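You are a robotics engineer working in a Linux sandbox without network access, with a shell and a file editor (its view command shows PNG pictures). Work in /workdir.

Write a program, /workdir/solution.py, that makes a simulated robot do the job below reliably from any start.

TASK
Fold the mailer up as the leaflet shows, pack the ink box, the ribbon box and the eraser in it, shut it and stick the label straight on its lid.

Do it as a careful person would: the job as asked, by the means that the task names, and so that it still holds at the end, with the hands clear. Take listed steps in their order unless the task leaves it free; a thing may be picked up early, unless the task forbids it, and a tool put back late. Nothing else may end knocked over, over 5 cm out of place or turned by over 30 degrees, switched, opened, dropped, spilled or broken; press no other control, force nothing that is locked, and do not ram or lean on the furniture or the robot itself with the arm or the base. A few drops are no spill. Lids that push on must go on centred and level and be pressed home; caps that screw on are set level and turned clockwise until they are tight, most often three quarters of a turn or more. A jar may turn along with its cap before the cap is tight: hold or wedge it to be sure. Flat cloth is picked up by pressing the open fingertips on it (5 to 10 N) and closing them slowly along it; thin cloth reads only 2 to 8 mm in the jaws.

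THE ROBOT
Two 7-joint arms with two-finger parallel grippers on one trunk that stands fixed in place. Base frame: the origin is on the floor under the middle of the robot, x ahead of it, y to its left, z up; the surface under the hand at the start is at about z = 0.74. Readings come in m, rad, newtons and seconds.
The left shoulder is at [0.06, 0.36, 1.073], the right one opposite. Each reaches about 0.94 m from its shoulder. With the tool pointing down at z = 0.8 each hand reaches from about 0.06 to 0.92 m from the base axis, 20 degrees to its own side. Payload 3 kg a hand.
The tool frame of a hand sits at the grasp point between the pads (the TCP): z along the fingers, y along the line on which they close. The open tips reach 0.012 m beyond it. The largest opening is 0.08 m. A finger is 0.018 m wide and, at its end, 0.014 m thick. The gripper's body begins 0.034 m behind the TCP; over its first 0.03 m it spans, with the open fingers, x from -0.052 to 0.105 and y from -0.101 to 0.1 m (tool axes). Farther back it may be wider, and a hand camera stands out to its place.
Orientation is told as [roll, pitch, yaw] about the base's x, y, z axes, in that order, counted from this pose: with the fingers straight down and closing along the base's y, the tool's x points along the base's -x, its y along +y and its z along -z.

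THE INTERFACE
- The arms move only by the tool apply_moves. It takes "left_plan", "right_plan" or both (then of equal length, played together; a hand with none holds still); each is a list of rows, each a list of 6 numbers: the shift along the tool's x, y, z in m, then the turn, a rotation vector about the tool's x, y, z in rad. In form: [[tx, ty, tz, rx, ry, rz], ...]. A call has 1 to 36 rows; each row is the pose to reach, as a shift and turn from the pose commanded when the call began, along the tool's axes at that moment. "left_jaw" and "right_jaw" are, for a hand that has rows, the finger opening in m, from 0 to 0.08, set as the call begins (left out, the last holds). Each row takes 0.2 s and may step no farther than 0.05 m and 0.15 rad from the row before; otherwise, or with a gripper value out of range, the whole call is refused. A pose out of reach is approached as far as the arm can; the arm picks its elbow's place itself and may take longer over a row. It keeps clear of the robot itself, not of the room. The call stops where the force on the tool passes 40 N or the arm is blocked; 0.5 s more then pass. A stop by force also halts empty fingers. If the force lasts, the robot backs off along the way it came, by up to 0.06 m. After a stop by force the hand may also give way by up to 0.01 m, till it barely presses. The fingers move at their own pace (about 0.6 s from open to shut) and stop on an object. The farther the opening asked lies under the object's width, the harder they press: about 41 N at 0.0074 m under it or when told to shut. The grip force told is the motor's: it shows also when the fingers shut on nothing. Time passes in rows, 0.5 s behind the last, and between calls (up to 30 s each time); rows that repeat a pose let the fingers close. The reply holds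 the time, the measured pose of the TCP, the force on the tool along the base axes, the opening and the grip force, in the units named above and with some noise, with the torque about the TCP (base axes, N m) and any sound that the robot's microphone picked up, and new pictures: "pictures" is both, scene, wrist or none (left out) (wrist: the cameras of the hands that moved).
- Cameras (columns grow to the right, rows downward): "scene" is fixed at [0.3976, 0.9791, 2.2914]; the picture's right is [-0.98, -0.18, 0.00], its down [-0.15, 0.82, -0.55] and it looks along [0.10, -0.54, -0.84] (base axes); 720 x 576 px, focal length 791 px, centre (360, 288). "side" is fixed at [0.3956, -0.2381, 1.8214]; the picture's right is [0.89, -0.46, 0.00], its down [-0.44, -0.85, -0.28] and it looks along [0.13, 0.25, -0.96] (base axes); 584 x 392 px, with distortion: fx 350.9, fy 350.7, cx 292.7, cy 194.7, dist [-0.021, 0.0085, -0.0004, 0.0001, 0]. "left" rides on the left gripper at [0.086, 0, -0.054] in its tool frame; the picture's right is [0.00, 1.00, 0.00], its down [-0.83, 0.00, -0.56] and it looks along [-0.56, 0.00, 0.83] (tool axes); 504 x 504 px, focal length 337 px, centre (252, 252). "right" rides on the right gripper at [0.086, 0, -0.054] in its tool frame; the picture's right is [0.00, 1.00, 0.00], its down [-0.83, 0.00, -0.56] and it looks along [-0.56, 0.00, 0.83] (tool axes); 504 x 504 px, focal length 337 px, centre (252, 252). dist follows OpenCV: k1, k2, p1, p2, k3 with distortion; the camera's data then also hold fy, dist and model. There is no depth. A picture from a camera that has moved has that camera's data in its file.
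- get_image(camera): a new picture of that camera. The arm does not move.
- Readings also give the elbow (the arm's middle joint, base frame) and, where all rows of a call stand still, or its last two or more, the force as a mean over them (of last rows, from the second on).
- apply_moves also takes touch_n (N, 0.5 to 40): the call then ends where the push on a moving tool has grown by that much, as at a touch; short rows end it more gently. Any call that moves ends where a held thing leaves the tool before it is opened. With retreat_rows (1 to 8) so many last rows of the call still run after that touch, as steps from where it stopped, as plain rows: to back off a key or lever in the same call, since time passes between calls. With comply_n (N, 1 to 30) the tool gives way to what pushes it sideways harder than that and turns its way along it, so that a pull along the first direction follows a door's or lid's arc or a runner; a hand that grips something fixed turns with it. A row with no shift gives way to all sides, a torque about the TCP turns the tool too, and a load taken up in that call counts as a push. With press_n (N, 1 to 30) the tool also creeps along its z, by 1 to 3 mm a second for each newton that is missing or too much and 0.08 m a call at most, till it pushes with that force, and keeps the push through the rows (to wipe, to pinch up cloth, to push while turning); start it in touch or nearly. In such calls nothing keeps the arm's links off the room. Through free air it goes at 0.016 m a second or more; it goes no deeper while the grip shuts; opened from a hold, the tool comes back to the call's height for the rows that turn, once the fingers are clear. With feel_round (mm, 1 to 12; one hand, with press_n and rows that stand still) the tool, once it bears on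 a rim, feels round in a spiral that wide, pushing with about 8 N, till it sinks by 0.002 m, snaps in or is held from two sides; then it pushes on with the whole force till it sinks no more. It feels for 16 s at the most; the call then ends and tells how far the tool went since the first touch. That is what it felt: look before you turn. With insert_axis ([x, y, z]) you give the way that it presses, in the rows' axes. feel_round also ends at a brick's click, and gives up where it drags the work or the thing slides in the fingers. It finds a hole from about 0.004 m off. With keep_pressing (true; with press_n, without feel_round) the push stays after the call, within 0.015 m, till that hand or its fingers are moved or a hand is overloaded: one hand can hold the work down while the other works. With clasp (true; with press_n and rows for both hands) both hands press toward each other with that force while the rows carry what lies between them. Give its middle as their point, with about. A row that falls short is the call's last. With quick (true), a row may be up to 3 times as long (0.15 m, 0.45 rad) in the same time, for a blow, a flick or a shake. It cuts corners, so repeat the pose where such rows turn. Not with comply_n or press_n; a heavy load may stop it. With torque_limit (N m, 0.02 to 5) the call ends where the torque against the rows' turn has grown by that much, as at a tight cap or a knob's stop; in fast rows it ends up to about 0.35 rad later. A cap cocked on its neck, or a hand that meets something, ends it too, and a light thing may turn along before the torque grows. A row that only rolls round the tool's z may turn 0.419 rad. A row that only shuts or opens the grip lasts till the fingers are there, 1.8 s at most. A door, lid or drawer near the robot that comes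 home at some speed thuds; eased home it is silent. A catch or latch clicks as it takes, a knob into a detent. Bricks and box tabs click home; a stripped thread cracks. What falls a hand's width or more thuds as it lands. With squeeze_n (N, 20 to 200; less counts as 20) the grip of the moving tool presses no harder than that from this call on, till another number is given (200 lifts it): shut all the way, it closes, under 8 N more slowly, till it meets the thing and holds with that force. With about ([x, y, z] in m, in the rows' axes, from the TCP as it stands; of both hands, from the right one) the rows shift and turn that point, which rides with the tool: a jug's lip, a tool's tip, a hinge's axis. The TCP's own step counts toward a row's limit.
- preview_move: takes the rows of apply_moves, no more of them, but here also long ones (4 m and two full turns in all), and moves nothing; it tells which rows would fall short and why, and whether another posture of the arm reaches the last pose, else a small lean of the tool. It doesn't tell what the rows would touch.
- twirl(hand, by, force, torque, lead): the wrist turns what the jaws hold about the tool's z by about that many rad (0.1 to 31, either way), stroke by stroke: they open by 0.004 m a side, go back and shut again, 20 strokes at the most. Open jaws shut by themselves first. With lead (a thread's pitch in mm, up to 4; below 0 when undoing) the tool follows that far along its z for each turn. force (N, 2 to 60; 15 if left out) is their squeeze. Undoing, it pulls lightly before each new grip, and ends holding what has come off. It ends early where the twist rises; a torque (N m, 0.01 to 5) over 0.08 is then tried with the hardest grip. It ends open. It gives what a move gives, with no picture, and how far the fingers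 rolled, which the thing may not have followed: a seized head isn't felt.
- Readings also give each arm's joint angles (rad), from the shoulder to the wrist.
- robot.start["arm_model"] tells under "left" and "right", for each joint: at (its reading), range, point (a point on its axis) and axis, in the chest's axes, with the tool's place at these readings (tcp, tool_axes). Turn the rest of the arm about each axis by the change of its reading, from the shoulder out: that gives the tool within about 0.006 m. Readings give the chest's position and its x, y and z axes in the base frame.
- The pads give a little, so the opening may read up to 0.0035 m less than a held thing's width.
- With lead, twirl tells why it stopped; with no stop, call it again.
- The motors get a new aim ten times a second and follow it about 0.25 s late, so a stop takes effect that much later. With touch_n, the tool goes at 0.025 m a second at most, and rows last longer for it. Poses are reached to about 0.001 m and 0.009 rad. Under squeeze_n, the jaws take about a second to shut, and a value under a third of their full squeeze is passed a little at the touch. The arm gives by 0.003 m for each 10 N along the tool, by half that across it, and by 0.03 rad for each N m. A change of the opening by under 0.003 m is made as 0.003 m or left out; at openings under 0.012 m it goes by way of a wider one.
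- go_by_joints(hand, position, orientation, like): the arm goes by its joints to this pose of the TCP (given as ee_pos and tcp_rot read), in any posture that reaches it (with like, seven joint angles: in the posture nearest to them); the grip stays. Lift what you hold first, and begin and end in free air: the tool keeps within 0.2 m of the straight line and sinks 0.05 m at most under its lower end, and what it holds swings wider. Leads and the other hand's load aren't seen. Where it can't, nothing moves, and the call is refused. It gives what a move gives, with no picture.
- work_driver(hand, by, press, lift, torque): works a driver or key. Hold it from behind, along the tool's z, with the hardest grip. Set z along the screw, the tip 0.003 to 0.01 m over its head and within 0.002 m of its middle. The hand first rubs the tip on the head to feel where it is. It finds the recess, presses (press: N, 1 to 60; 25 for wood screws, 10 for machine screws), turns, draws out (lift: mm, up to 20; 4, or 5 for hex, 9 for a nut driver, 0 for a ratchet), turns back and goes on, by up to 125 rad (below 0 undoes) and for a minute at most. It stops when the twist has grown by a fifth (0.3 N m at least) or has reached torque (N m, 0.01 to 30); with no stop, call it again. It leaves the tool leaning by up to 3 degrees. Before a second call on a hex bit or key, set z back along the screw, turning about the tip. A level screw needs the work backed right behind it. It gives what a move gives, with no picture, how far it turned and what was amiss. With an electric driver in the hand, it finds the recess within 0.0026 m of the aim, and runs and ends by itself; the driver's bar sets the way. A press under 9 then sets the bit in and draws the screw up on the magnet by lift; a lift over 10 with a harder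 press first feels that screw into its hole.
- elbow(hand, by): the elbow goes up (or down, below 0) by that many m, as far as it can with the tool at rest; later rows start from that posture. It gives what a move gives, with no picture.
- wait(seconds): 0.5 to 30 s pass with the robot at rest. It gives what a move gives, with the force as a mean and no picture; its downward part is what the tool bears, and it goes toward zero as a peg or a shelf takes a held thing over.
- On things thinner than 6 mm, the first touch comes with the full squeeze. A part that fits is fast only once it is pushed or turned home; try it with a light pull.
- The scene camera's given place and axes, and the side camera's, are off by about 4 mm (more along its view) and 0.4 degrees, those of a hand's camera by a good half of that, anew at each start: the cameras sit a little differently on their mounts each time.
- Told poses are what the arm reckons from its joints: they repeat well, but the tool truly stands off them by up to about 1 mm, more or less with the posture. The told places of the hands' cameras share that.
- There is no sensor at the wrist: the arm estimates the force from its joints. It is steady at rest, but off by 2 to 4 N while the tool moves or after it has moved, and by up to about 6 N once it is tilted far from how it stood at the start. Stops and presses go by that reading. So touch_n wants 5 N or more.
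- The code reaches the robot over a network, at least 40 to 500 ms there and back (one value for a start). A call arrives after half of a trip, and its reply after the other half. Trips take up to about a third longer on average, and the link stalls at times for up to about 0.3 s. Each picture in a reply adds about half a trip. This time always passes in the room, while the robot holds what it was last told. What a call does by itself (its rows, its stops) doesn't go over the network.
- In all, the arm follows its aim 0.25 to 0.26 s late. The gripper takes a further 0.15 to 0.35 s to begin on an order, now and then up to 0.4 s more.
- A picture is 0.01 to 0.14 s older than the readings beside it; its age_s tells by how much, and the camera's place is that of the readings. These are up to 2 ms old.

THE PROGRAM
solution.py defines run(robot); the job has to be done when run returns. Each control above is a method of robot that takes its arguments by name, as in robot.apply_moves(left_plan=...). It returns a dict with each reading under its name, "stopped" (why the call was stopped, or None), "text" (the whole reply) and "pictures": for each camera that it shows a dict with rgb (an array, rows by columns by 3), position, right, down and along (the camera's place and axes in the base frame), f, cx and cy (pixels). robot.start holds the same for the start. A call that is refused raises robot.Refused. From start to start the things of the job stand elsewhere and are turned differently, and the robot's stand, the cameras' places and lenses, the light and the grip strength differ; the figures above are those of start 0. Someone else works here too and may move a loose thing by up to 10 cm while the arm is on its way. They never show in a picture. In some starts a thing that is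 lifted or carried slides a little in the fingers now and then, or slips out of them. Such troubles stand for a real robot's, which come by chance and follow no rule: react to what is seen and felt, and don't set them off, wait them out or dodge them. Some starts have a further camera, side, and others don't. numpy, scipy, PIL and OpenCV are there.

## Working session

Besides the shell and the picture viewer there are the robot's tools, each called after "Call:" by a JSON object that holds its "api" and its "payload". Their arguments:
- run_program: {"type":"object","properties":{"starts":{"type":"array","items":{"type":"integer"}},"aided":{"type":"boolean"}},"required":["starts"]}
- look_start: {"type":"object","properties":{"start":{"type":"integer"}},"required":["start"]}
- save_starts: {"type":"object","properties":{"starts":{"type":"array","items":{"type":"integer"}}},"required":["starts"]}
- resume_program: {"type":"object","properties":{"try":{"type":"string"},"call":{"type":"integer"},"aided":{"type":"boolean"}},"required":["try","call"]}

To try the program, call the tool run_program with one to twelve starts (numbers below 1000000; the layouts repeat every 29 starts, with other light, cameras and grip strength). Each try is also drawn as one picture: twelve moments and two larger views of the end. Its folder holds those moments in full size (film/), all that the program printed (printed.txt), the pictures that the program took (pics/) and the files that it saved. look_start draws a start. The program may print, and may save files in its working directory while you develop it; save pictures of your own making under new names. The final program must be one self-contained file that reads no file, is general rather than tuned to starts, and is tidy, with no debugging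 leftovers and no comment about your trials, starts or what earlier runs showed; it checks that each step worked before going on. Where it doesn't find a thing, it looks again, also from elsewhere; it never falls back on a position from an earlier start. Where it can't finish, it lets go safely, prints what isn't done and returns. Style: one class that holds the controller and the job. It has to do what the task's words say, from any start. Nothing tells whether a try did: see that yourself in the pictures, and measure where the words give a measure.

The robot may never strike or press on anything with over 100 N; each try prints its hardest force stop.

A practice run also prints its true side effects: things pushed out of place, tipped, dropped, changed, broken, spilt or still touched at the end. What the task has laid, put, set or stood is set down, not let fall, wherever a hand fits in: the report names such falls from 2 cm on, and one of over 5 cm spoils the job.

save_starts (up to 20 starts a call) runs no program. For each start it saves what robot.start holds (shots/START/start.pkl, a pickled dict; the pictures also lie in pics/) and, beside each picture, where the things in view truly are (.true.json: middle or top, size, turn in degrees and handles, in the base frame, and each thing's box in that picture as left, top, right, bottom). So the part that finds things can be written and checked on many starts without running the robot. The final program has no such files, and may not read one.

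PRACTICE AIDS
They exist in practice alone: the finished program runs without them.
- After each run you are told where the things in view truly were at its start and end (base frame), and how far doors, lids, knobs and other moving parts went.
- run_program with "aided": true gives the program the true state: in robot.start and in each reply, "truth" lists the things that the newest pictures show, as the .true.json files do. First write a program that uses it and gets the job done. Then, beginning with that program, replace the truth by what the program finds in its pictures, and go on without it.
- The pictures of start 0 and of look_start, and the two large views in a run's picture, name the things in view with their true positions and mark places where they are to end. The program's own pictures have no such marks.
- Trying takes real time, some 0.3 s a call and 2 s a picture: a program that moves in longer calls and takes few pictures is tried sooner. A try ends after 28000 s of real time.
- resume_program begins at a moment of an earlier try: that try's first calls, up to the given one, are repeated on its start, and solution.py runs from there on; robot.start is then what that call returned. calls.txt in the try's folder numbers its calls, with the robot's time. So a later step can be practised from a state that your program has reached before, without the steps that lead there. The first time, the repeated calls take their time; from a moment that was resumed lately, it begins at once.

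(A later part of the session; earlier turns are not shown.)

```bash
cd /workdir; cat src/e_fold.py
```

```text
    # ---------------------------------------------------------------- working on the mailer
    # The steps are written for the right hand as the main one; they are mirrored when the left hand leads.

    def lead(self, name):
        self.main, self.other = name, PARTNER[name]

    def placed(self, local):
        """The world pose for one given in the mailer's frame."""
        sign = SIGN[self.main]
        return self.base @ np.diag([sign, 1, 1, 1]) @ local @ np.diag([1, sign, 1, 1])

    def local(self, target):
        sign = SIGN[self.main]
        return np.diag([sign, 1, 1, 1]) @ np.linalg.inv(self.base) @ target @ np.diag([1, sign, 1, 1])

    def tip(self, name):
        return self.local(self.measured(name))[:3, 3]

    def force(self, name):
        force = self.reading.get(name + '_mean force', self.reading[name + '_wrist_force'])
        return self.base[:3, :3].T @ force * (SIGN[self.main], 1, 1)

    def go(self, name, *path, **options):
        """Moves one hand through poses in the mailer's frame."""
        return self.move({name: [self.placed(target) for target in path]}, **options)

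    def fly(self, name, *path, **options):
        """The same through free air, where the hand may swerve."""
        self.glide(name, [self.placed(target) for target in path], step=30, **options)

    def approach(self, name, target, height=110, jaw=None):
        self.travel(name, self.placed(target), height, jaw)

    def nudge(self, name, shift, **options):
        return self.go(name, pose(shift) @ self.local(self.aim[name]), **options)

    def lift(self, name, height):
        """Eases off what the hand presses on and goes up."""
        above = self.roomy(name, raised(self.measured(name), height))
        try:
            self.move({name: [raised(self.measured(name), 3)]}, step=4, rest=0)
        except RuntimeError as trouble:
            print('lifting on after:', trouble)
        self.settle({name: above})

    def feel(self, name, direction, force, first, stiffness, limit):
        """Creeps in a direction until the hand pushes with `force`. Returns the force that the hand then feels."""
        before, gone, step = self.force(name), 0, first
        while gone <= limit:
            self.nudge(name, step * np.array(direction), step=1.5, rest=3)
            gone += step
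            felt = self.force(name) - before
            push = -felt @ direction
            if push > 0.8 * force:
                return felt
            step = (force - push) / stiffness if push > 2 else np.clip(force / stiffness, 2, 4)
        raise RuntimeError('nothing was felt where the card should be')

    def hold_down(self, name, force):
        """Presses the card below the fingertips onto the table and stays."""
        x, y, z = self.feel(name, (0, 0, -1), force, first=8, stiffness=2, limit=25)
        self.nudge(name, (x / 5, y / 5, (z - force) / 2 - np.hypot(x, y) / 4), step=3, rest=2)

    def hold_flap(self, name, lean=3):
        """Holds the blank down by the flat side flap on the hand's own side."""
        sign = 1 if name == self.main else -1
        self.approach(name, pose([178 * sign, 0, 10], hand(90 - 90 * sign, lean)), jaw=70)
        self.hold_down(name, 21)

    def bite(self, name, at, direction, reach, force):
        """Sets the back of a finger, posed by at(distance from the hinge, height), against the edge of a flat panel.
        Returns the height just over the table and the distance that keeps up the push."""
        self.go(name, *[at(reach - 14, height) for height in (16, 10, 7, 5.5, 4.6, 3.9, 3.2, 2.6, 2, 1.4)], rest=2)
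        floor = self.tip(name)[2] - CARD + 0.9
        self.go(name, at(reach - 10, 7), at(reach + 7, 7), at(reach + 7, floor + 2), at(reach + 6, floor + 0.8),
                at(reach + 4, floor + 0.3), step=6, rest=2)
        floor += np.clip(floor + 0.3 - self.tip(name)[2], -0.8, 0.8)
        self.go(name, at(reach + 3, floor), rest=2)
        self.feel(name, direction, force, first=3, stiffness=3, limit=12)
        return floor, reach - (self.local(self.aim[name]) - at(reach, floor))[:3, 3] @ direction

    def watch(self):
        """Views of the mailer from both sides."""
        for name in self.in_turn(self.base[1, 3]):
            self.travel(name, self.base @ self.viewpoint((40 * SIGN[name], 40, 30), hand(90 - 90 * SIGN[name]), 340),
                        height=190, jaw=80)
        return self.look()

    def inspect(self, expected, loose=(), rivals=None):
        """Looks at the mailer and measures its place and its `expected` and `loose` hinges. The expected hinges may
        also be folded less, down to flat, or else stand as in one of the `rivals`. Returns the worst shortfall."""
        hinges = [*loose, *expected]
        rivals = rivals or [{hinge: guess} for hinge, angle in expected.items() for guess in np.linspace(0, angle, 8)]
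        for attempt in range(3):
            self.angle.update(expected)
            views = self.watch()
            if attempt:
                self.base = climb(lambda place: self.overlap(views, place, {}), self.base, (20, 8, 3))
            self.fit(views, hinges, windows=(16, 16, 10, 10))
            for rival in rivals:
                doubt = 0.3 * sum(abs(angle - expected[hinge]) for hinge, angle in rival.items())
                if self.overlap(views, self.base, rival) - doubt > self.overlap(views, self.base, {}):
                    self.angle.update(rival)
            agreement = self.fit(views, hinges, windows=(10, 10, 6, 6, 4, 4, 4))
            self.mark('inspect %.2f ' % agreement + ' '.join('%s=%.0f' % (ab(h), self.angle[h]) for h in hinges) + ' |')
            if agreement > 0.6 - 0.1 * attempt:
                return max([angle - self.angle[hinge] for hinge, angle in expected.items()], default=0)
        raise RuntimeError('the mailer does not look as it should')

    def calibrate(self):
        """Finds how the cameras sit on the hands, from views of the flat blank from several sides."""
        views = []
        for name in HANDS:
            self.lead(name)
            self.withdraw(self.other)
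            for target, turn in (((0, 40, 0), hand(-165)), ((250, 40, 0), hand(-90, -20))):
                self.approach(name, self.viewpoint(target, turn, 330), jaw=80)
                views += self.look([name])
        views += self.watch()
        return self.fit(views, calibrate=True, windows=(12, 12, 8, 8, 6, 6, 4, 4, 4, 4)) > 0.5

    def fold_front(self):
        """Lifts the front wall by its edge and creases it well beyond upright."""
        self.lead('right')

        def edge(distance, height):
            return pose([55, -51.5 - distance, height], hand(0), (0, -16, 0))

        def face(distance, height, lean=0):
            return pose([55, -51.5 - distance, height], hand(-90, lean), (-9, 0, 0))

        self.approach('right', pose([150, -140, 90], hand(0)), jaw=4)
        self.approach('left', pose([-20, 60, 100], hand(90, 25)), jaw=80)
        self.go('left', pose([-20, 21, 13], hand(90, 25)))
        self.hold_down('left', 21)
        floor = 0.8
        if self.angle['front'] < 9:
            self.go('right', edge(63, 30))
            floor, radius = self.bite('right', edge, (0, 1, 0), 56, 8)
            self.go('right', *[edge(*polar(radius, angle) + (0, floor)) for angle in range(4, 37, 4)], rest=0)
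            self.go('right', *[edge(distance, floor + radius * sin(36)) for distance in (56, 70)], step=4)
        self.go('right', face(75, 30), face(62, floor + 2))
        arc = [face(54 * cos(angle), floor + max(2, 54 * sin(angle) - 9), np.interp(angle, [25, 65], [0, 15]))
               for angle in range(10, 66, 5)]
        self.go('right', *arc, step=6)
        arc = [face(*polar(np.interp(angle, [70, 100, 140], [46, 38, 28]), angle, 1.5) + (0, 1.5), 20)
               for angle in range(72, 140, 6)]
        self.go('right', *arc, step=10, rest=2)
        self.go('right', *arc[::-2], face(60, 90, 10))
        self.lift('left', 100)

    def raise_back(self):
        """Lifts the lid by the tuck flap's edge until lid and back wall stay off the table."""
        self.lead('right')

        def edge(distance, height):
            return pose([-25, 51.5 + distance, height], hand(-90), (9, 0, 0))

        def about_lid(angle, radius):
            return edge(*polar(radius, angle) + (56.8, floor))

        def beneath(angle, radius, drop):
            return edge(radius * cos(angle), max(3, radius * sin(angle) - drop))

        self.approach(self.other, pose([-100, 240, 130], hand(-90)), jaw=0)
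        self.go(self.other, edge(213, 60))
        self.approach(self.main, pose([22, -15, 100], hand(-90)), jaw=80)
        self.go(self.main, pose([22, -15, 14], hand(-90)))
        self.hold_down(self.main, 20)
        if self.angle['lid'] + self.angle['back'] < 5:
            floor, radius = self.bite(self.other, edge, (0, -1, 0), 206.5, 6)
            radius -= 56.8
            self.go(self.other, *[about_lid(angle, radius - angle / 40)
                                  for angle in (1, 2, 3, *range(4, 37, 2))], rest=0)
            self.go(self.other, *[about_lid(angle, radius + (36 - angle) / 3) for angle in range(34, 5, -3)],
                    edge(215, 12), step=20)
        self.go(self.other, edge(213, 6), edge(211, 3), edge(206, 3), step=3)
        self.go(self.other, *[beneath(angle, np.interp(angle, [15, 30, 55], [205, 206.5, 208]), 17.5)
                              for angle in (5, 6, 8, 10, 12, 14, 16, 18, 21, 24, 27, 30, 35, 40, 45, 50, 55)])
        self.go(self.other, *[beneath(angle, 210, 22) for angle in range(55, 24, -5)], edge(215, 60))
        self.lift(self.main, 90)

    def fold_back(self):
        """Swings the lid over the base, which creases the back wall."""
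        self.raise_back()

        def finger(distance, height, azimuth=-45):
            return pose([-40, 51.5 + distance, height], hand(azimuth), (9, 14, 0))

        self.hold_flap(self.main, 12)
        self.go(self.other, finger(215, 50, -90), finger(212, 25, -90))
        self.go(self.other, *[finger(*polar(207, angle) - (0, 32), np.interp(angle, [35, 70], [-90, -45]))
                              for angle in range(18, 81, 5)])
        arc = [finger(*polar(174, angle, 1.5) + (0, 1.5)) for angle in (85, 92, 100, 110, 120, 130, 138, 145, 152, 157)]
        self.go(self.other, *arc, step=15, rest=2)
        self.go(self.other, *arc[::-2], finger(*polar(174, 70)), finger(*polar(174, 60)), finger(120, 230))
        self.lift(self.main, 90)
        self.angle['lid'] = 18

    def crease_front(self):
        """Presses the front wall almost flat on the base, so that it will stand upright by itself."""
        self.lead('right')

        def face(angle):
            distance, height = polar(46, angle, 1.5)
            return pose([-30, -51.5 - distance, 1.5 + height], hand(-90, np.interp(angle, [45, 125], [-10, 5])),
                        (-9, 0, 0))

        above = pose([-30, -105, 100], hand(-90, -10))
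        self.approach(self.other, above, height=190, jaw=0)
        self.hold_flap(self.main)
        self.go(self.other, above, *map(face, range(45, 141, 5)), step=10, rest=2)
        for angle in (148, 154, 158, 161, 164, 167):
            self.go(self.other, face(angle), step=2, rest=2)
            if self.tip(self.other)[2] < 24.3 or np.linalg.norm(self.force(self.other)) > 30:
                break
        self.go(self.other, *map(face, range(150, 59, -10)), above)
        self.lift(self.main, 90)
        self.angle.update({'front': 86, 'left front ear': -20, 'right front ear': -20})

    def fold_ears(self, side):
        """Creases both ears of one side inward while the other hand holds the opposite side flap down."""
        if self.angle['front'] < 78 and max(self.angle[f'{name} front ear'] for name in HANDS) < 20:
            self.crease_front()
        self.lead(side)
        sweep = (0, 15, 30, 45, 60, 75, 90, 105, 120, 135, 145)

        def back_ear(angle):
            turn = (rot('x', np.interp(angle, [0, 90], [0, 5])) @ rot('y', np.interp(angle, [15, 60, 90], [30, 10, 0]))
                    @ hand(-min(angle, 90)))
            x, y = polar(np.interp(angle, [0, 90, 145], [24, 27, 28]), angle, 1.5)
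            start = max(78, 60 + 40 * cos(self.angle['back']))
            return pose([90 + x, np.interp(angle, [0, 30, 90, 135], [start, 62, 60, 61]) - y,
                         np.interp(angle, [0, 45, 90, 120], [28, 30, 25, 21])], turn, (-9, -25, 0))

        def front_ear(angle, lean=0):
            azimuth = np.interp(angle, [30, 90], [-135, -90])
            x, y = polar(np.interp(angle, [0, 90, 145], [30, 32, 36]), angle, 1.5 + 9 * abs(sin(angle - azimuth)))
            return pose([90 + x, y - 54, 20], rot('x', -lean) @ hand(azimuth), (0, -35, 0))

        self.approach(self.main, pose([200, 90, 200], hand(-20, 10)), height=190, jaw=50)
        self.hold_flap(self.other)
        self.go(self.main, *[pose(shift) @ back_ear(0) for shift in ((70, 0, 60), (40, 0, 8), (15, 0, 2), (0, 0, 0))])
        self.go(self.main, *map(back_ear, sweep), step=8, rest=2)
        self.go(self.main, back_ear(120), pose([10, -10, 10]) @ back_ear(105),
                pose([90, -5, 90], hand(-90, 8)), step=15)
        self.go(self.main, *[pose([0, -12 - 45 * cos(self.angle['front']), rise]) @ front_ear(-15, rise / 10)
                             for rise in (70, 15, 0)], jaw=70)
        self.go(self.main, *map(front_ear, (-15, *sweep)), step=8, rest=2)
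        self.go(self.main, front_ear(120), pose([10, 0, 10]) @ front_ear(90),
                pose([15, 0, 70]) @ front_ear(90), step=15)
        self.lift(self.other, 90)

    def pinch_front(self, name, y, z, jaw, press):
        """Comes down astride the front wall at the hand's own end, pinches it upright and presses it onto the table.
        The hand leans outward only at the bottom, so that the wrist stays on its own side."""
        sign = 1 if name == self.main else -1

        def over(y, z, lean=0):
            return pose([66 * sign, y, z], hand(90 - 90 * sign, lean))

        self.approach(name, over(y, 110), height=195, jaw=jaw)
        if self.go(name, over(y, z + 38), step=15, rest=0) or self.go(name, over(y, z), step=5, touch_n=8):
            raise RuntimeError('the mailer is not where it was seen')
        self.go(name, over(-51.5, z, 8), jaw=0, step=3, rest=5)
        if not 0.8 < 1000 * self.reading[name + '_opening'] < 4.5:
            raise RuntimeError('the front wall was not caught')
        self.nudge(name, (0, 0, -press), step=2, rest=2)

    def fold_inner(self):
        """Lifts the inner wall by its edge and folds it back onto the outer wall."""
        def edge(distance, height, y=-22):
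            return pose([153.7 + distance, y, height], hand(-90), (0, 16, 0))

        self.fly(self.main, edge(64, 80), edge(64, 30), jaw=4)
        floor, radius = self.bite(self.main, edge, (-1, 0, 0), 56.3, 8)
        self.go(self.main, *[edge(*polar(radius, angle) + (0, floor)) for angle in range(3, 52, 3)],
                *[edge(*polar(radius + (51 - angle) / 4, angle) + (0, floor)) for angle in range(48, 11, -4)],
                edge(66, 10), edge(62, 3))
        self.go(self.main, *[edge(54 * cos(angle), max(3, floor + 54 * sin(angle) - 9))
                             for angle in range(10, 71, 5)], step=6)
        self.go(self.main, *[edge(*polar(np.interp(angle, [70, 120], [42, 48]), angle, 3) + (-1.5, 5),
                                  np.interp(angle, [80, 130], [-22, 0])) for angle in range(76, 173, 6)], rest=2)
        self.go(self.main, *[pose([x, 0, z], hand(-90)) for x, z in ((135, 32), (158, 52), (180, 62), (182, 80))])

    @staticmethod
    def astride(x, z, roll, at=(0, 0, 0), lean=-12):
        """A pose with the jaws across the side wall, rolled outward."""
        return pose([x, -15, z], rot('y', roll) @ hand(-90, lean), at)

    def lift_outer(self):
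        """Raises the outer wall by the inner one, far enough for it to stay off the table."""
        def pinched(angle):
            roll = np.interp(angle, [10, 70], [0, 14])
            return self.astride(*polar(63.8, angle) + polar(20.5, 90 + roll) + (93.3, 1.5), -roll)

        self.go(self.main, *[self.astride(160, z, 0) for z in (80, 79, 78, 60, 35, 25, 22)], jaw=40)
        self.go(self.main, self.astride(157, 22, 0), jaw=0, rest=4)
        self.go(self.main, *map(pinched, range(4, 77, 4)))
        self.go(self.main, self.astride(113, 83, -14, (0, -10, 0)), jaw=20, rest=3)
        self.go(self.main, self.astride(140, 84, 0, (0, -25, 0)), jaw=80, step=8)

    def push_outer(self):
        """Pushes the outer wall upright with one finger, brings the other one down behind the inner wall, and ends with
        the palm over the ridge."""
        def pad(x, z, roll, gap=80, lean=-12):
            return self.astride(x, z, roll, (0, -gap / 2, 0), lean)

        upright = polar(49, 88) + (93.3, 1.5)
        self.go(self.main, pad(160, 70, 20), pad(160, 40, 35), pad(150, 23, 35), jaw=80, step=12)
        self.go(self.main, *[pad(*polar(49, angle) + (93.3, 1.5), 35) for angle in range(28, 90, 4)])
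        for gap in (70, 63, 56, 50):
            self.go(self.main, pad(*upright, 36, gap), jaw=gap, step=1.5, rest=2)
        self.go(self.main, pad(95, 44, 30, 46, -6), pad(95, 30, 26, 46, -6), pad(94, 21, 24, 46, -6), jaw=46,
                step=5, rest=3)

    def palm(self, *path, **options):
        """Moves the main hand's palm over the ridge; each step is (x, z, roll)."""
        self.go(self.main, *[self.astride(*step, (0, 0, -47), -6) for step in path], step=1.5, turn=2, **options)

    def steady_back(self):
        """The main hand keeps the mailer down while the other one goes round and pushes the back wall upright."""
        self.palm((92, 66, 24), (91, 62, 23), rest=2)
        self.go(self.other, pose([-66, -51.5, 24], hand(180, 8)), jaw=30, rest=4)
        self.go(self.other, pose([-66, -50, 40], hand(180)), pose([-66, -47, 63], hand(180)))
        self.fly(self.other, pose([-66, -47, 75], hand(180)), pose([-120, -50, 90], hand(180)),
                 pose([-230, 0, 130], hand(170, 8)), pose([-230, 140, 130], hand(120, 15)),
                 pose([-85, 160, 85], hand(90, 35)), pose([-85, 115, 46], hand(90, 35)), jaw=80, rest=0)
        self.go(self.other, pose([-85, 62, 46], hand(90, 35)), step=6, rest=2)

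    def latch(self, x):
        """With the ridge flipped over at x, draws the inner wall in and presses its tab into the base's slot."""
        for dx, z, gap in ((-4, 61, 24), (-1, 64, 16), (0, 66, 12), (0, 66, 8)):
            self.palm((x + dx, z, 0), jaw=gap, rest=3)
        if not self.holds(self.main, 9):
            raise RuntimeError('the side wall did not fold over the ears')
        for z in (60, 57, 55, 53, 51, 49.5):
            self.palm((x, z, 0), rest=3)
            if 'click' in self.reading['text']:
                self.mark('click')
                break
        self.palm((x, 58, 0), jaw=30, rest=4)
        self.palm((x, 54, 0), rest=2)

    def tip_lid_back(self):
        """The other hand bends the lid backward, out of the wrists' way."""
        def finger(angle):
            y, z = polar(125, 90 - angle, -16)
            return pose([-60, 53 + y, 58 + z], hand(180))

        self.fly(self.other, pose([-85, 115, 46], hand(90, 35)), pose([-85, 160, 85], hand(90, 35)),
                 pose([-220, 140, 190], hand(130, 15)), pose([-200, -15, 190], hand(180)),
                 pose([-60, -15, 190], hand(180)), jaw=0)
        self.go(self.other, *map(finger, range(-10, 71, 10)))
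        self.fly(self.other, *map(finger, range(60, -1, -20)), pose([-160, 0, 190], hand(180)))

    def fold_side(self, side):
        """Rolls a side flap over the ears and latches it, from as far as it has come."""
        self.lead(side)
        outer, ridge, inner = (self.angle[f'{side} {part}'] for part in ('outer', 'ridge', 'inner'))
        self.approach(side, pose([215, -22, 110], hand(-90)), height=190, jaw=4)
        self.pinch_front(self.other, -51.5 - 25 * cos(self.angle['front']), 24, jaw=70, press=6)
        if outer < 20 and ridge + inner < 60:
            self.fold_inner()
        if outer < 20 or outer + ridge + inner < 100:
            self.lift_outer()
        self.push_outer()
        if side == 'right':
            self.steady_back()
            self.palm((85, 61.5, 21), (79, 60, 10), (72, 57, 0), (67, 54, 0), (68, 54, 0), rest=2)
            self.latch(72)
            self.base = self.base @ pose([self.tip(side)[0] - 90, 0, 0])
            self.tip_lid_back()
            self.angle.update({'front': 91.5, 'back': 90, 'lid': -28})
        else:
            self.palm((92, 66, 24), (91, 61, 22), (87, 60, 10), (84, 57, 0), (82, 54, 0), rest=2)
            self.latch(90)
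            self.let_go(self.other, 40)
        self.lift(side, 80)

    def side_latched(self, side):
        walls = [f'{side} {part}' for part in ('outer', 'ridge', 'inner')]
        latched = dict(zip(walls, (90, 88, 92)))
        sprung = [(0, 0, 0), (0, 0, 25), (0, 0, 80), (35, 0, 76), (50, 0, 76), (55, 25, 76), (55, 50, 76)]
        if self.inspect(latched, ['lid', 'tuck'], [dict(zip(walls, angles)) for angles in sprung]) > 20:
            self.fit(self.look(), ['front', 'back', 'lid'] * (side == 'right'))
            return False
        self.angle.update({**latched, 'front': 91.5, 'back': 90, f'{side} front ear': 90, f'{side} back ear': 90})
        return True
```

```bash
cd /workdir; sed 's/ [A-Za-z]*=[-0-9]*//g' runs/129_start176/log.txt | awk -F'[][]' '$2>=314 && $2<=402' | cut -c1-330
```

```text
[314] 667s travel.glide L(-144.5,40.0,246.5) F(-1,0,-3) o80.2 q0.4,0.2,0.9 M(2,0,1 y0 t0)
[315] 668s watch.look L(-144.5,40.0,246.5) F(-1,0,-3) o80.2 q0.4,0.2,0.9 R(145.0,39.8,246.4) F(0,-0,0) o80.2 q0.2,0.0,0.8 M(2,0,1 y0 t0)
[316] 672s travel.glide L(-214.6,-2.2,189.5) F(-0,-4,-3) o3.4 q0.6,0.5,0.8 M(0,-1,1 y-0 t0)
[317] 673s travel.straighten L(-214.4,-2.0,189.9) F(-2,-2,-1) o3.4 q0.1,0.1,0.7 M(0,-1,1 y-0 t0)
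[318] 675s travel.glide L(-213.6,12.1,110.1) F(-2,-0,-3) o3.4 q0.2,0.1,0.4 M(0,-1,1 y-0 t0)
[319] 676s travel.glide R(65.9,-52.0,194.8) F(-0,0,0) o69.9 q0.3,0.0,0.7 M(0,-1,1 y-0 t0)
[320] 678s travel.glide R(66.4,-52.0,109.9) F(-1,0,0) o69.9 q0.3,-0.1,0.5 M(0,-1,1 y-0 t0)
[321] 679s fold_side.pinch_front R(65.7,-51.3,62.1) F(-0,-0,-0) o69.9 q0.3,-0.2,0.4 M(0,-1,1 y-0 t0)
[322] 682s fold_side.pinch_front R(65.5,-50.5,23.4) F(1,-1,0) o69.9 q0.2,-0.3,0.3 M(0,-1,1 y-0 t0)
[323] 684s fold_side.pinch_front R(65.7,-51.2,23.9) F(0,-1,1) o2.7 q0.3,-0.2,0.1 M(-0,1,2 y-0 t0)
[324] 685s pinch_front.nudge R(65.6,-50.8,23.5) F(4,-3,17) o2.7 q0.3,-0.2,0.1 M(-0,1,2 y-0 t0)
[325] 687s fly.glide L(-232.4,-1.9,30.4) F(-1,-0,-0) o3.4 q0.0,-0.2,-0.0 M(-0,1,2 y1 t0)
[326] 690s fold_inner.bite L(-211.7,-22.4,2.9) F(-1,-1,4) o3.4 q-0.1,-0.1,-0.2 M(-0,1,2 y1 t0)
[327] 692s fold_inner.bite L(-229.4,-22.3,0.9) F(0,-1,-1) o3.4 q-0.1,-0.1,-0.2 M(-0,1,2 y1 t0)
[328] 694s fold_inner.bite L(-228.9,-21.7,1.0) F(-0,-1,-1) o3.4 q-0.1,-0.1,-0.2 M(-0,1,2 y1 t0)
[329] 695s feel.nudge L(-227.8,-21.7,1.1) F(-7,-0,-0) o2.7 q-0.1,-0.1,-0.2 M(-0,1,2 y1 t0)
[330] 698s fold_side.fold_inner L(-213.3,-9.2,3.2) F(-0,-2,-2) o3.4 q-0.2,-0.5,-0.1 M(9,3,2 y-1 t0) STOP stopped in row 4 (right hand): the force on the tool passed its limit at 41 N (the readings are from after the
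[331] 700s fold_side.fold_inner R(67.7,-49.5,23.4) F(8,-0,16) o2.7 q0.3,-0.2,0.1 M(3,4,2 y-1 t0)
[332] 705s fold_side.fold_inner L(-229.1,-22.5,25.2) F(-0,-1,-2) o3.4 q0.0,-1.2,0.0 M(1,3,2 y-0 t0)
[333] 707s fold_side.fold_inner L(-234.3,-22.0,2.0) F(-1,1,0) o3.4 q-0.1,-1.6,-0.0 M(1,3,2 y-0 t0)
[334] 711s fold_side.fold_inner L(-190.7,-22.2,41.2) F(-1,-1,-2) o3.4 q0.4,-0.7,0.1 M(1,3,2 y-0 t0)
[335] 715s fold_side.fold_inner L(-124.3,-0.4,13.0) F(-1,0,-1) o3.4 q0.2,-0.9,0.1 M(1,3,2 y-0 t0)
[336] 717s fold_side.fold_inner L(-184.0,-0.3,78.5) F(-2,-1,-2) o3.4 q0.8,0.4,0.2 M(1,2,2 y-0 t0)
[337] 719s fold_side.lift_outer L(-162.6,-14.9,20.6) F(-1,-1,-0) o40.7 q0.6,-0.3,0.3 M(1,2,2 y-0 t0)
[338] 721s fold_side.lift_outer L(-159.6,-15.1,20.7) F(-2,-1,-0) o0.0 q0.6,-0.3,0.3 M(-0,2,2 y-0 t0)
[339] 726s fold_side.lift_outer L(-105.5,-14.5,81.7) F(-1,-2,-0) o0.0 q0.8,-0.2,0.7 M(-0,2,2 y-0 t0)
[340] 727s fold_side.lift_outer L(-105.3,-15.0,78.0) F(-0,-1,-1) o20.1 q0.8,-0.2,0.7 M(-0,2,2 y-0 t0)
[341] 728s fold_side.lift_outer L(-117.7,-14.6,82.2) F(1,-2,-2) o79.4 q0.8,0.3,0.5 M(-0,2,2 y-0 t0)
[342] 731s fold_side.push_outer L(-119.7,-15.4,43.9) F(-1,-1,-4) o79.4 q0.6,1.2,0.6 M(-0,2,2 y-0 t0)
[343] 735s fold_side.push_outer L(-64.4,-14.6,71.1) F(-2,2,-3) o79.4 q0.7,1.3,0.6 M(-0,2,2 y-0 t0)
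[344] 737s fold_side.push_outer L(-68.5,-14.7,69.2) F(-1,-0,-3) o70.7 q0.7,1.3,0.6 M(-0,2,2 y-0 t0)
[345] 738s fold_side.push_outer L(-71.6,-14.1,66.8) F(-1,-1,-2) o63.5 q0.7,1.3,0.6 M(-0,2,2 y-0 t0)
[346] 740s fold_side.push_outer L(-74.5,-14.4,64.9) F(0,-1,-2) o56.6 q0.7,1.3,0.6 M(-0,2,2 y-0 t0)
[347] 741s fold_side.push_outer L(-76.9,-14.7,62.9) F(1,-1,-2) o50.5 q0.7,1.3,0.6 M(-0,2,2 y-0 t0)
[348] 744s fold_side.push_outer L(-75.3,-14.6,28.7) F(0,-0,-3) o46.4 q0.7,1.4,0.2 M(-0,2,2 y-0 t0)
[349] 749s fold_side.palm L(-85.8,-19.6,7.3) F(-2,-1,-1) o46.4 q-0.0,0.5,0.2 M(-0,2,2 y-0 t0)
[350] 750s fold_side.palm L(-84.6,-19.1,7.3) F(-2,-1,4) o46.4 q-0.0,0.5,0.2 M(-0,2,2 y-0 t0)
[351] 753s latch.palm L(-88.4,-19.9,12.2) F(-1,-1,-1) o24.3 q-0.0,0.5,0.2 M(-0,2,2 y-0 t0)
[352] 754s latch.palm L(-91.3,-19.7,15.2) F(-2,-2,-0) o16.3 q-0.1,0.5,0.2 M(-0,2,2 y-0 t0)
[353] 756s latch.palm L(-92.2,-19.2,17.3) F(-2,-2,-1) o12.5 q-0.1,0.5,0.2 M(-0,2,2 y-0 t0)
[354] 758s latch.palm L(-92.3,-19.2,17.4) F(-2,-2,-1) o6.8 q-0.1,0.5,0.2 M(-0,2,2 y-0 t0)
[355] 760s latch.palm L(-92.5,-19.9,10.9) F(-1,-3,-2) o6.8 q-0.0,0.5,0.2 M(-0,2,2 y-0 t0)
[356] 761s latch.palm L(-92.6,-20.0,8.3) F(-1,-3,-2) o6.8 q-0.0,0.5,0.1 M(-0,2,2 y-0 t0)
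[357] 763s latch.palm L(-92.4,-20.0,7.4) F(-1,-3,0) o6.8 q-0.0,0.5,0.1 M(-0,2,2 y-0 t0)
[358] 764s latch.palm L(-92.3,-19.6,7.1) F(-2,-4,6) o6.8 q-0.0,0.5,0.1 M(-0,2,1 y-0 t0)
[359] 766s latch.palm L(-91.9,-19.1,7.1) F(-3,-5,13) o6.8 q-0.0,0.5,0.1 M(-0,2,1 y-0 t0)
[360] 767s latch.palm L(-91.9,-18.9,6.9) F(-3,-4,16) o6.8 q-0.0,0.5,0.1 M(-0,2,1 y-0 t0)
[361] 770s latch.palm L(-92.1,-19.8,9.1) F(-2,-3,-2) o30.0 q-0.0,0.5,0.2 M(-0,1,2 y-0 t1)
[362] 771s latch.palm L(-92.7,-19.1,6.9) F(-1,-3,3) o30.0 q-0.0,0.5,0.1 M(-0,1,2 y-0 t1)
[363] 774s fold_side.let_go R(65.2,-50.5,23.1) F(0,-0,0) o42.6 q0.3,-0.2,0.1 M(-0,1,1 y-0 t0)
[364] 776s let_go.glide R(72.7,-51.3,87.6) F(-0,-1,-1) o42.6 q0.5,-0.1,0.2 M(-0,1,2 y-0 t0)
[365] 776s fold_side.lift L(-95.6,-18.8,7.6) F(-2,-3,-2) o30.0 q-0.0,0.5,0.1 M(-0,1,1 y-0 t0)
[366] 778s lift.settle L(-95.5,-17.8,84.5) F(-2,-1,-2) o30.0 q-0.2,0.1,0.4 M(-0,1,1 y-0 t0)
[367] 781s travel.glide R(186.1,37.8,245.9) F(-0,1,-0) o79.4 q0.5,0.1,0.8 M(-0,1,1 y-0 t0)
[368] 783s travel.straighten R(187.1,38.5,246.0) F(0,1,-1) o79.4 q0.2,0.1,0.8 M(-0,1,1 y-0 t0)
[369] 785s travel.glide R(144.0,39.4,246.2) F(-0,0,1) o79.4 q0.2,0.0,0.9 M(-0,1,1 y-0 t0)
[370] 789s travel.glide L(-144.3,39.3,246.3) F(-1,-1,-3) o79.8 q-0.6,-0.4,0.9 M(-0,1,1 y-0 t0)
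[371] 790s travel.straighten L(-144.6,39.8,246.2) F(-2,0,-2) o79.8 q0.1,0.1,0.9 M(-0,1,1 y-0 t0)
[372] 792s travel.glide L(-144.7,40.3,246.1) F(-1,1,-2) o79.8 q0.1,0.1,0.9 M(-0,1,1 y-0 t0)
[373] 792s watch.look L(-144.7,40.3,246.2) F(-1,1,-2) o79.8 q0.1,0.1,0.9 R(144.2,39.4,246.2) F(-1,0,1) o79.4 q0.2,0.0,0.9 M(-0,1,1 y-0 t0)
[374] 794s side_latched.look L(-143.1,40.4,246.2) F(-1,1,-2) o79.8 q0.1,0.1,0.9 R(145.8,35.1,246.2) F(-1,0,1) o79.4 q0.2,0.0,0.9 M(1,-1,1 y-1 t0)
[375] 797s travel.glide L(-213.2,-0.6,189.9) F(0,-2,-1) o4.2 q0.4,0.3,0.8 M(1,-1,1 y-1 t0)
[376] 798s travel.glide L(-212.4,14.0,110.1) F(-1,1,-2) o4.2 q0.4,0.3,0.4 M(1,-1,1 y-1 t0)
[377] 800s travel.glide R(66.3,-51.2,195.0) F(-0,1,0) o69.5 q0.4,0.0,0.7 M(1,-1,1 y-1 t0)
[378] 801s travel.glide R(66.1,-50.6,110.4) F(-1,0,1) o69.5 q0.4,-0.1,0.5 M(1,-1,1 y-1 t0)
[379] 803s fold_side.pinch_front R(65.5,-51.5,62.0) F(0,-0,0) o69.5 q0.3,-0.3,0.4 M(1,-1,1 y-1 t0)
[380] 805s fold_side.pinch_front R(66.6,-50.8,24.5) F(-1,-0,-0) o69.5 q0.2,-0.3,0.3 M(1,-1,1 y-1 t0)
[381] 807s fold_side.pinch_front R(66.2,-51.8,24.4) F(0,-0,1) o2.7 q0.3,-0.3,0.1 M(-0,-0,2 y1 t0)
[382] 809s pinch_front.nudge R(66.1,-51.5,24.4) F(4,-3,17) o2.7 q0.3,-0.3,0.1 M(-0,-0,2 y1 t0)
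[383] 810s fly.glide L(-232.7,0.0,30.4) F(-3,-2,-2) o4.2 q0.0,-0.7,0.0 M(-1,-0,2 y1 t0)
[384] 814s fold_inner.bite L(-212.9,-22.4,3.2) F(-2,-0,6) o4.2 q-0.5,-0.9,-0.2 M(-1,-0,2 y1 t0)
[385] 816s fold_inner.bite L(-231.0,-22.1,1.4) F(-3,-2,-2) o4.2 q-0.5,-0.9,-0.2 M(-1,-0,2 y1 t0)
[386] 817s fold_inner.bite L(-229.5,-22.1,1.8) F(-4,-2,-2) o4.2 q-0.5,-0.9,-0.2 M(-1,-0,2 y1 t0)
[387] 819s feel.nudge L(-228.9,-22.1,1.6) F(-11,-1,-2) o3.4 q-0.5,-0.9,-0.2 M(-1,1,2 y1 t0)
[388] 823s fold_side.fold_inner L(-209.4,-22.1,43.4) F(-8,-2,4) o3.4 q0.4,-0.7,0.1 M(-0,1,2 y1 t0) | left hand out of reach, approached as far as the arm can: row 17 (row 17: the arm would meet the robot's body; short by 0.003 m and 0.0 rad)
[389] 826s recover.let_go L(-213.8,-21.7,44.2) F(-10,-2,11) o21.3 q0.4,-0.7,0.0 M(-0,1,2 y1 t0)
[390] 827s let_go.glide L(-213.8,-21.7,44.2) F(-12,-2,14) o21.3 q0.4,-0.7,0.0 M(-0,1,2 y1 t0) | left hand out of reach, approached as far as the arm can: row 1 (row 1: the arm would meet the robot's body; short by 0.016 m and 0.0 rad)
[391] 830s recover.let_go R(68.7,-51.2,24.4) F(1,0,0) o22.4 q0.3,-0.3,0.1 M(10,1,1 y1 t0)
[392] 831s let_go.glide R(73.7,-52.2,88.3) F(-1,-0,0) o22.4 q0.6,-0.1,0.2 M(10,1,1 y1 t0)
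[393] 833s travel.glide R(144.5,38.6,240.6) F(-0,0,1) o80.2 q0.6,0.1,0.8 M(10,1,1 y1 t0)
[394] 835s travel.straighten R(144.6,39.6,246.8) F(-0,1,0) o80.2 q0.3,0.0,0.9 M(10,1,1 y1 t0)
[395] 836s travel.glide R(143.8,40.6,245.7) F(-1,1,1) o80.2 q0.3,0.0,0.8 M(10,1,1 y1 t0)
[396] 837s travel.glide L(-211.5,-21.8,43.5) F(-2,-1,-1) o79.4 q0.4,-0.7,0.0 M(10,1,1 y1 t0) | left hand out of reach, approached as far as the arm can: row 1 (row 1: joint 4 at its end (1 is at the shoulder); short by 0.025 m and 0.0 rad)
[397] 839s recover.let_go L(-211.5,-21.8,43.5) F(-2,-1,-1) o79.4 q0.4,-0.7,0.0 M(10,1,1 y1 t0)
[398] 840s let_go.glide L(-211.5,-21.8,43.6) F(-2,-1,-1) o79.4 q0.4,-0.7,0.0 M(10,1,1 y1 t0) | left hand out of reach, approached as far as the arm can: row 1 (row 1: the arm would meet the robot's body; short by 0.016 m and 0.0 rad)
[399] 841s travel.glide R(144.8,39.9,245.5) F(-1,1,1) o80.2 q0.3,0.0,0.8 M(10,1,1 y1 t0)
[400] 842s travel.glide L(-211.5,-21.8,43.6) F(-2,-1,-1) o79.4 q0.4,-0.7,0.0 M(10,1,1 y1 t0) | left hand out of reach, approached as far as the arm can: row 1 (row 1: joint 4 at its end (1 is at the shoulder); short by 0.024 m and 0.0 rad)
[401] 843s recover.let_go L(-211.5,-21.8,43.5) F(-2,-1,-1) o79.4 q0.4,-0.7,0.0 M(10,1,1 y1 t0)
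[402] 844s let_go.glide L(-211.5,-21.8,43.5) F(-2,-1,-1) o79.4 q0.4,-0.7,0.0 M(10,1,1 y1 t0) | left hand out of reach, approached as far as the arm can: row 1 (row 1: the arm would meet the robot's body; short by 0.016 m and 0.0 rad)
```

```bash
cd /workdir; cat src/b_motion.py; cat src/g_job.py
```

```text
    # ---------------------------------------------------------------- moving

    def measured(self, name):
        turn = Rotation.from_euler('xyz', self.reading[name + '_tcp_rot']).as_matrix() @ hand(180)
        return pose(1000 * np.array(self.reading[name + '_ee_pos']), turn, (0, 0, -TIP))

    def rows(self, name, poses):
        """The poses as rows of apply_moves."""
        shift = pose([0, 0, -TIP])
        start = np.linalg.inv(self.aim[name] @ shift)
        steps = [start @ target @ shift for target in poses]
        return [[*(step[:3, 3] / 1000).tolist(), *Rotation.from_matrix(step[:3, :3]).as_rotvec().tolist()]
                for step in steps]

    def subdivide(self, paths, step, turn):
        """Paths of equal length whose rows are at most `step` mm and `turn` degrees apart."""
        legs = max(len(path) for path in paths.values())
        paths = {name: [self.aim[name], *path, *[path[-1]] * (legs - len(path))] for name, path in paths.items()}
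        result = {name: [] for name in paths}
        for leg in range(legs):
            ends = {name: (path[leg], path[leg + 1]) for name, path in paths.items()}
            turns = {name: Rotation.from_matrix(a[:3, :3].T @ b[:3, :3]) for name, (a, b) in ends.items()}
            count = max(max(np.linalg.norm(b[:3, 3] - a[:3, 3]) / step, np.degrees(turns[name].magnitude()) / turn)
                        for name, (a, b) in ends.items())
            count = int(np.ceil(count - 1e-6))
            for name, (a, b) in ends.items():
                for part in np.arange(1, count + 1) / count:
                    result[name].append(pose(a[:3, 3] + part * (b[:3, 3] - a[:3, 3]),
                                             a[:3, :3] @ (turns[name] ** part).as_matrix()))
        return result

    def move(self, paths, step=30, turn=7, rest=1, jaw=None, patient=True, **options):
        """Takes the hands through their poses. Returns whether a touch that was asked for ended it.
        Card that slips under a finger gives a jolt that stops both arms; after one such stop they go on."""
        paths = {name: path + [paths[name][-1]] * (rest + (not path))
                 for name, path in self.subdivide(paths, step, turn).items()}
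        orders = {}
        for name in paths:
            if jaw not in (None, self.jaw.get(name)):
                self.jaw[name], orders[name + '_jaw'] = jaw, jaw / 1000
        while any(paths.values()):
            plans = {name: self.rows(name, path[:22]) for name, path in paths.items()}
            count = len(next(iter(plans.values())))
            self.reading = self.robot.apply_moves(**{name + '_plan': rows for name, rows in plans.items()},
                                                  **orders, **options)
            stop = self.reading['stopped']
            if not stop and 'out of reach' not in self.reading['text']:
                orders = {}
                self.aim.update({name: path[count - 1] for name, path in paths.items()})
                paths = {name: path[count:] for name, path in paths.items()}
                continue
            before, self.aim = self.aim, {name: self.measured(name) for name in HANDS}
            if orders:
                self.jaw.update(dict.fromkeys(paths))
            if not stop:
                raise RuntimeError('a pose is out of reach')
            if 'as was asked' in stop:
                return True
            if 'left the tool' not in stop:
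                if not patient or max(np.linalg.norm(self.reading[name + '_wrist_force']) for name in HANDS) > 25:
                    raise RuntimeError(stop)
                patient = False
            for name in before.keys() - paths.keys():
                if np.linalg.norm((before[name] - self.aim[name])[:3, 3]) > 2:
                    self.move({name: [before[name]]}, step=3, patient=False)
            row = re.search(r'row (\d+)', stop)
            count = max(int(row.group(1)) - 2, 0) if row else count - 1
            return self.move({name: path[count:] for name, path in paths.items()}, step, turn, 4, jaw, patient,
                             **options)
        return False

    def settle(self, targets, **options):
        """Moves through free air and takes up what the hands stand off their aim."""
        self.move({name: [target] for name, target in targets.items()}, step=20, rest=2, **options)
        self.aim.update({name: self.measured(name) for name in targets})

    @staticmethod
    def twist(name, target):
        """The hand's heading, counted outward from straight ahead, in the range that its wrist can turn through."""
        side = np.cross(target[:3, 1], [0, 0, -1])
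        return wrap(-SIGN[name] * np.degrees(np.arctan2(side[1], side[0])) - 125) + 125

    @staticmethod
    def wrist_room(name, target):
        """How much nearer to the shoulder the wrist could come in this pose."""
        offset = apply(target, (0, 0, -WRIST)) - SHOULDER[name]
        along = offset @ target[:3, 2]
        return np.hypot(along, np.sqrt(offset @ offset - along ** 2) - 88) - 211

    def roomy(self, name, target):
        """The pose, shifted ahead as far as it takes to keep the wrist off the shoulder."""
        while self.wrist_room(name, target) < 8:
            target = pose([2, 0, 0]) @ target
        return target

    def glide(self, name, path, step=40, **options):
        """Moves a hand through free air, swerving from the path where that passes too near the shoulder."""
        way = [self.roomy(name, row) for row in self.subdivide({name: path}, step, 8)[name]]
        self.move({name: way or [self.aim[name]]}, step=1.2 * step, turn=8.1, **options)

    def travel(self, name, target, height=110, jaw=None):
        """Goes up, out to its own side, along while it turns the way round that the wrist allows, in and down.
        An arm that has wound itself up on the way is unwound high above the table."""
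        start, sign, via = self.aim[name], SIGN[name], []
        twists = self.twist(name, start), self.twist(name, target)
        if np.linalg.norm((target - start)[:2, 3]) > 25 or np.ptp(twists) > 20:
            first, last = (at_least(end, height) for end in (start, target))
            out, back = (pose([0, -sign * max(sign * (end - self.aim[PARTNER[name]])[1, 3] + 280, 0), 0]) @ end
                         for end in (first, last))
            halfway = [pose((out + back)[:3, 3] / 2, hand(-sign * np.mean(twists)))] * int(np.ptp(twists) > 140)
            aloft = pose([530, -sign * max(380, -sign * back[1, 3]), TABLE + 340], back[:3, :3])
            upright = back[2, 2] < -cos(32)
            try:
                self.glide(name, [first, out, *halfway, back], rest=0, jaw=jaw)
                wound = upright and (np.abs(self.reading[name + '_joint angles'])[[2, 4]] > (1.3, 2)).any()
                if wound:
                    self.glide(name, [at_least(back, 340), aloft], rest=0)
            except RuntimeError as trouble:
                lowest = 60 if 'at its end' in self.reading['text'] else 115
                wound = 'out of reach' in str(trouble) and self.aim[name][2, 3] > TABLE + lowest
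                if not wound:
                    raise
            if wound:
                self.straighten(name, aloft)
                self.glide(name, [at_least(back, 340), back], rest=0)
            elif upright:
                self.straighten(name)
            via = [last]
        self.glide(name, [*via, target], step=30, rest=2, jaw=jaw)
        self.aim[name] = self.measured(name)

    def in_turn(self, middle):
        """The hands in the order in which they can part: first the one that is farthest across the `middle` (y)."""
        return sorted(HANDS, key=lambda name: SIGN[name] * (middle - self.aim[name][1, 3]))

    def withdraw(self, name):
        side = -SIGN[name]
        self.travel(name, pose([480, side * (380 + max(side * self.base[1, 3], 0)), 1040], hand(180)), height=200)

    def straighten(self, name, goal=None):
        """Brings the elbow up and a little outward, away from the other arm. The hand stays or ends at `goal`."""
        target, joints = self.aim[name] if goal is None else goal, np.array(self.reading[name + '_joint angles'])
        x, y = (apply(target, (0, 0, -WRIST)) - SHOULDER[name])[:2]
        bearing = SIGN[name] * np.arctan2(y, x)
        like = np.array([bearing - 0.2, joints[1], 0.2, joints[3], 0, max(joints[5], 0.5),
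                         np.radians(self.twist(name, target) - 180) + bearing])
        if goal is None and abs(joints[2] - like[2]) < 0.25:
            return
        angles = Rotation.from_matrix(target[:3, :3] @ hand(180).T).as_euler('xyz')
        try:
            self.reading = self.robot.go_by_joints(hand=name, position=(apply(target, (0, 0, -TIP)) / 1000).tolist(),
                                                   orientation=angles.tolist(), like=like.tolist())
        except self.robot.Refused:
            return
        self.aim[name] = self.measured(name)

    def recover(self, trouble):
        """After a step has failed: sets down what is carried, lets go and lifts both hands, last the one that holds
        the work down."""
        print('trouble:', trouble)
        self.aim = {name: self.measured(name) for name in HANDS}
        for name in sorted(HANDS, key=lambda name: self.reading[name + '_wrist_force'][2]):
            try:
                if self.reading[name + '_opening'] > 0.02 and self.jaw.get(name) == 0:
                    self.move({name: [raised(self.aim[name], TABLE + 5 - self.aim[name][2, 3])]}, step=5, touch_n=6)
                if self.aim[name][2, 3] < TABLE + 150:
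                    self.let_go(name, 20)
            except RuntimeError as further:
                print('trouble:', further)

    def viewpoint(self, target, turn, distance):
        """The pose from which the hand's camera looks at `target`."""
        return pose(target, turn, CAMERA + distance * CAMERA_AXIS)


    # ---------------------------------------------------------------- the job

    def ensure(self, step, check, tries=4):
        """Does a step, and does it again until the check finds that it has worked."""
        for _ in range(tries):
            self.attempt(step)
            if self.persist(check):
                return
        raise RuntimeError('the step did not work')

    def attempt(self, action):
        """Does something that may fail."""
        try:
            action()
        except RuntimeError as trouble:
            self.recover(trouble)

    def persist(self, action):
        """What the action returns, after a second go if there was trouble."""
        try:
            return action()
        except RuntimeError as trouble:
            self.recover(trouble)
        return action()

    def prepare(self):
        self.make_room()
        if not (self.persist(self.calibrate) or self.calibrate()):
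            raise RuntimeError('the blank does not look as it should')

    def raise_walls(self):
        flaps, ears = ['lid', 'tuck'], ['left front ear', 'right front ear']
        self.ensure(self.fold_front, lambda: self.inspect({'front': 68}) < 20)
        self.ensure(self.fold_back, lambda: self.inspect({'back': 60}, ['front', *flaps]) < 15)
        self.ensure(self.crease_front, lambda: self.inspect({'front': 86}, ['back', *flaps, *ears]) < 7)

    def turn_ears_in(self):
        for side in HANDS:
            ears = {f'{side} front ear': 75, f'{side} back ear': 75}
            self.ensure(lambda: self.fold_ears(side), lambda: self.inspect(ears, ['front', 'back', 'lid', 'tuck']) < 14)

    def roll_sides(self):
        for side in ('right', 'left'):
            self.ensure(lambda: self.fold_side(side), lambda: self.side_latched(side))

    def pack_items(self):
        for item in ITEMS:
            for _ in range(5):
                self.attempt(lambda: self.pack(item))
                self.persist(lambda: self.locate(item))
                if self.seated(item):
                    break
            if not self.in_tray(item):
                raise RuntimeError(f'the {item} could not be packed')
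        self.persist(lambda: self.inspect({}, ['lid', 'tuck']))

    def shut_lid(self):
        flaps = {'left wing': 95, 'right wing': 95, 'tuck': 54}
        self.ensure(self.fold_lid_flaps, lambda: self.inspect(flaps, ['lid']) < 12 and len(self.creased) == 2)
        self.ensure(self.shut, lambda: self.inspect({'lid': 90}) < 10)
        if self.ajar:
            raise RuntimeError('something keeps the lid from going home')

    def stick_label(self):
        self.ensure(self.peel_label, self.label_held)
        self.attempt(self.lay_label)
        self.ensure(self.rub_label, self.labelled, tries=2)

    def work(self):
        """Does the whole job, or as much of it as can be done."""
        steps = [self.prepare, self.raise_walls, self.turn_ears_in, self.roll_sides, self.pack_items, self.shut_lid,
                 self.stick_label]
        try:
            while steps:
                steps[0]()
                steps.pop(0)
            for name in HANDS:
                self.withdraw(name)
        except (RuntimeError, ValueError, self.robot.Refused) as trouble:
            self.recover(trouble)
        print('not done: ' + ', '.join(step.__name__.replace('_', ' ') for step in steps) if steps else 'done')


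def run(robot):
    MailerJob(robot).work()
```

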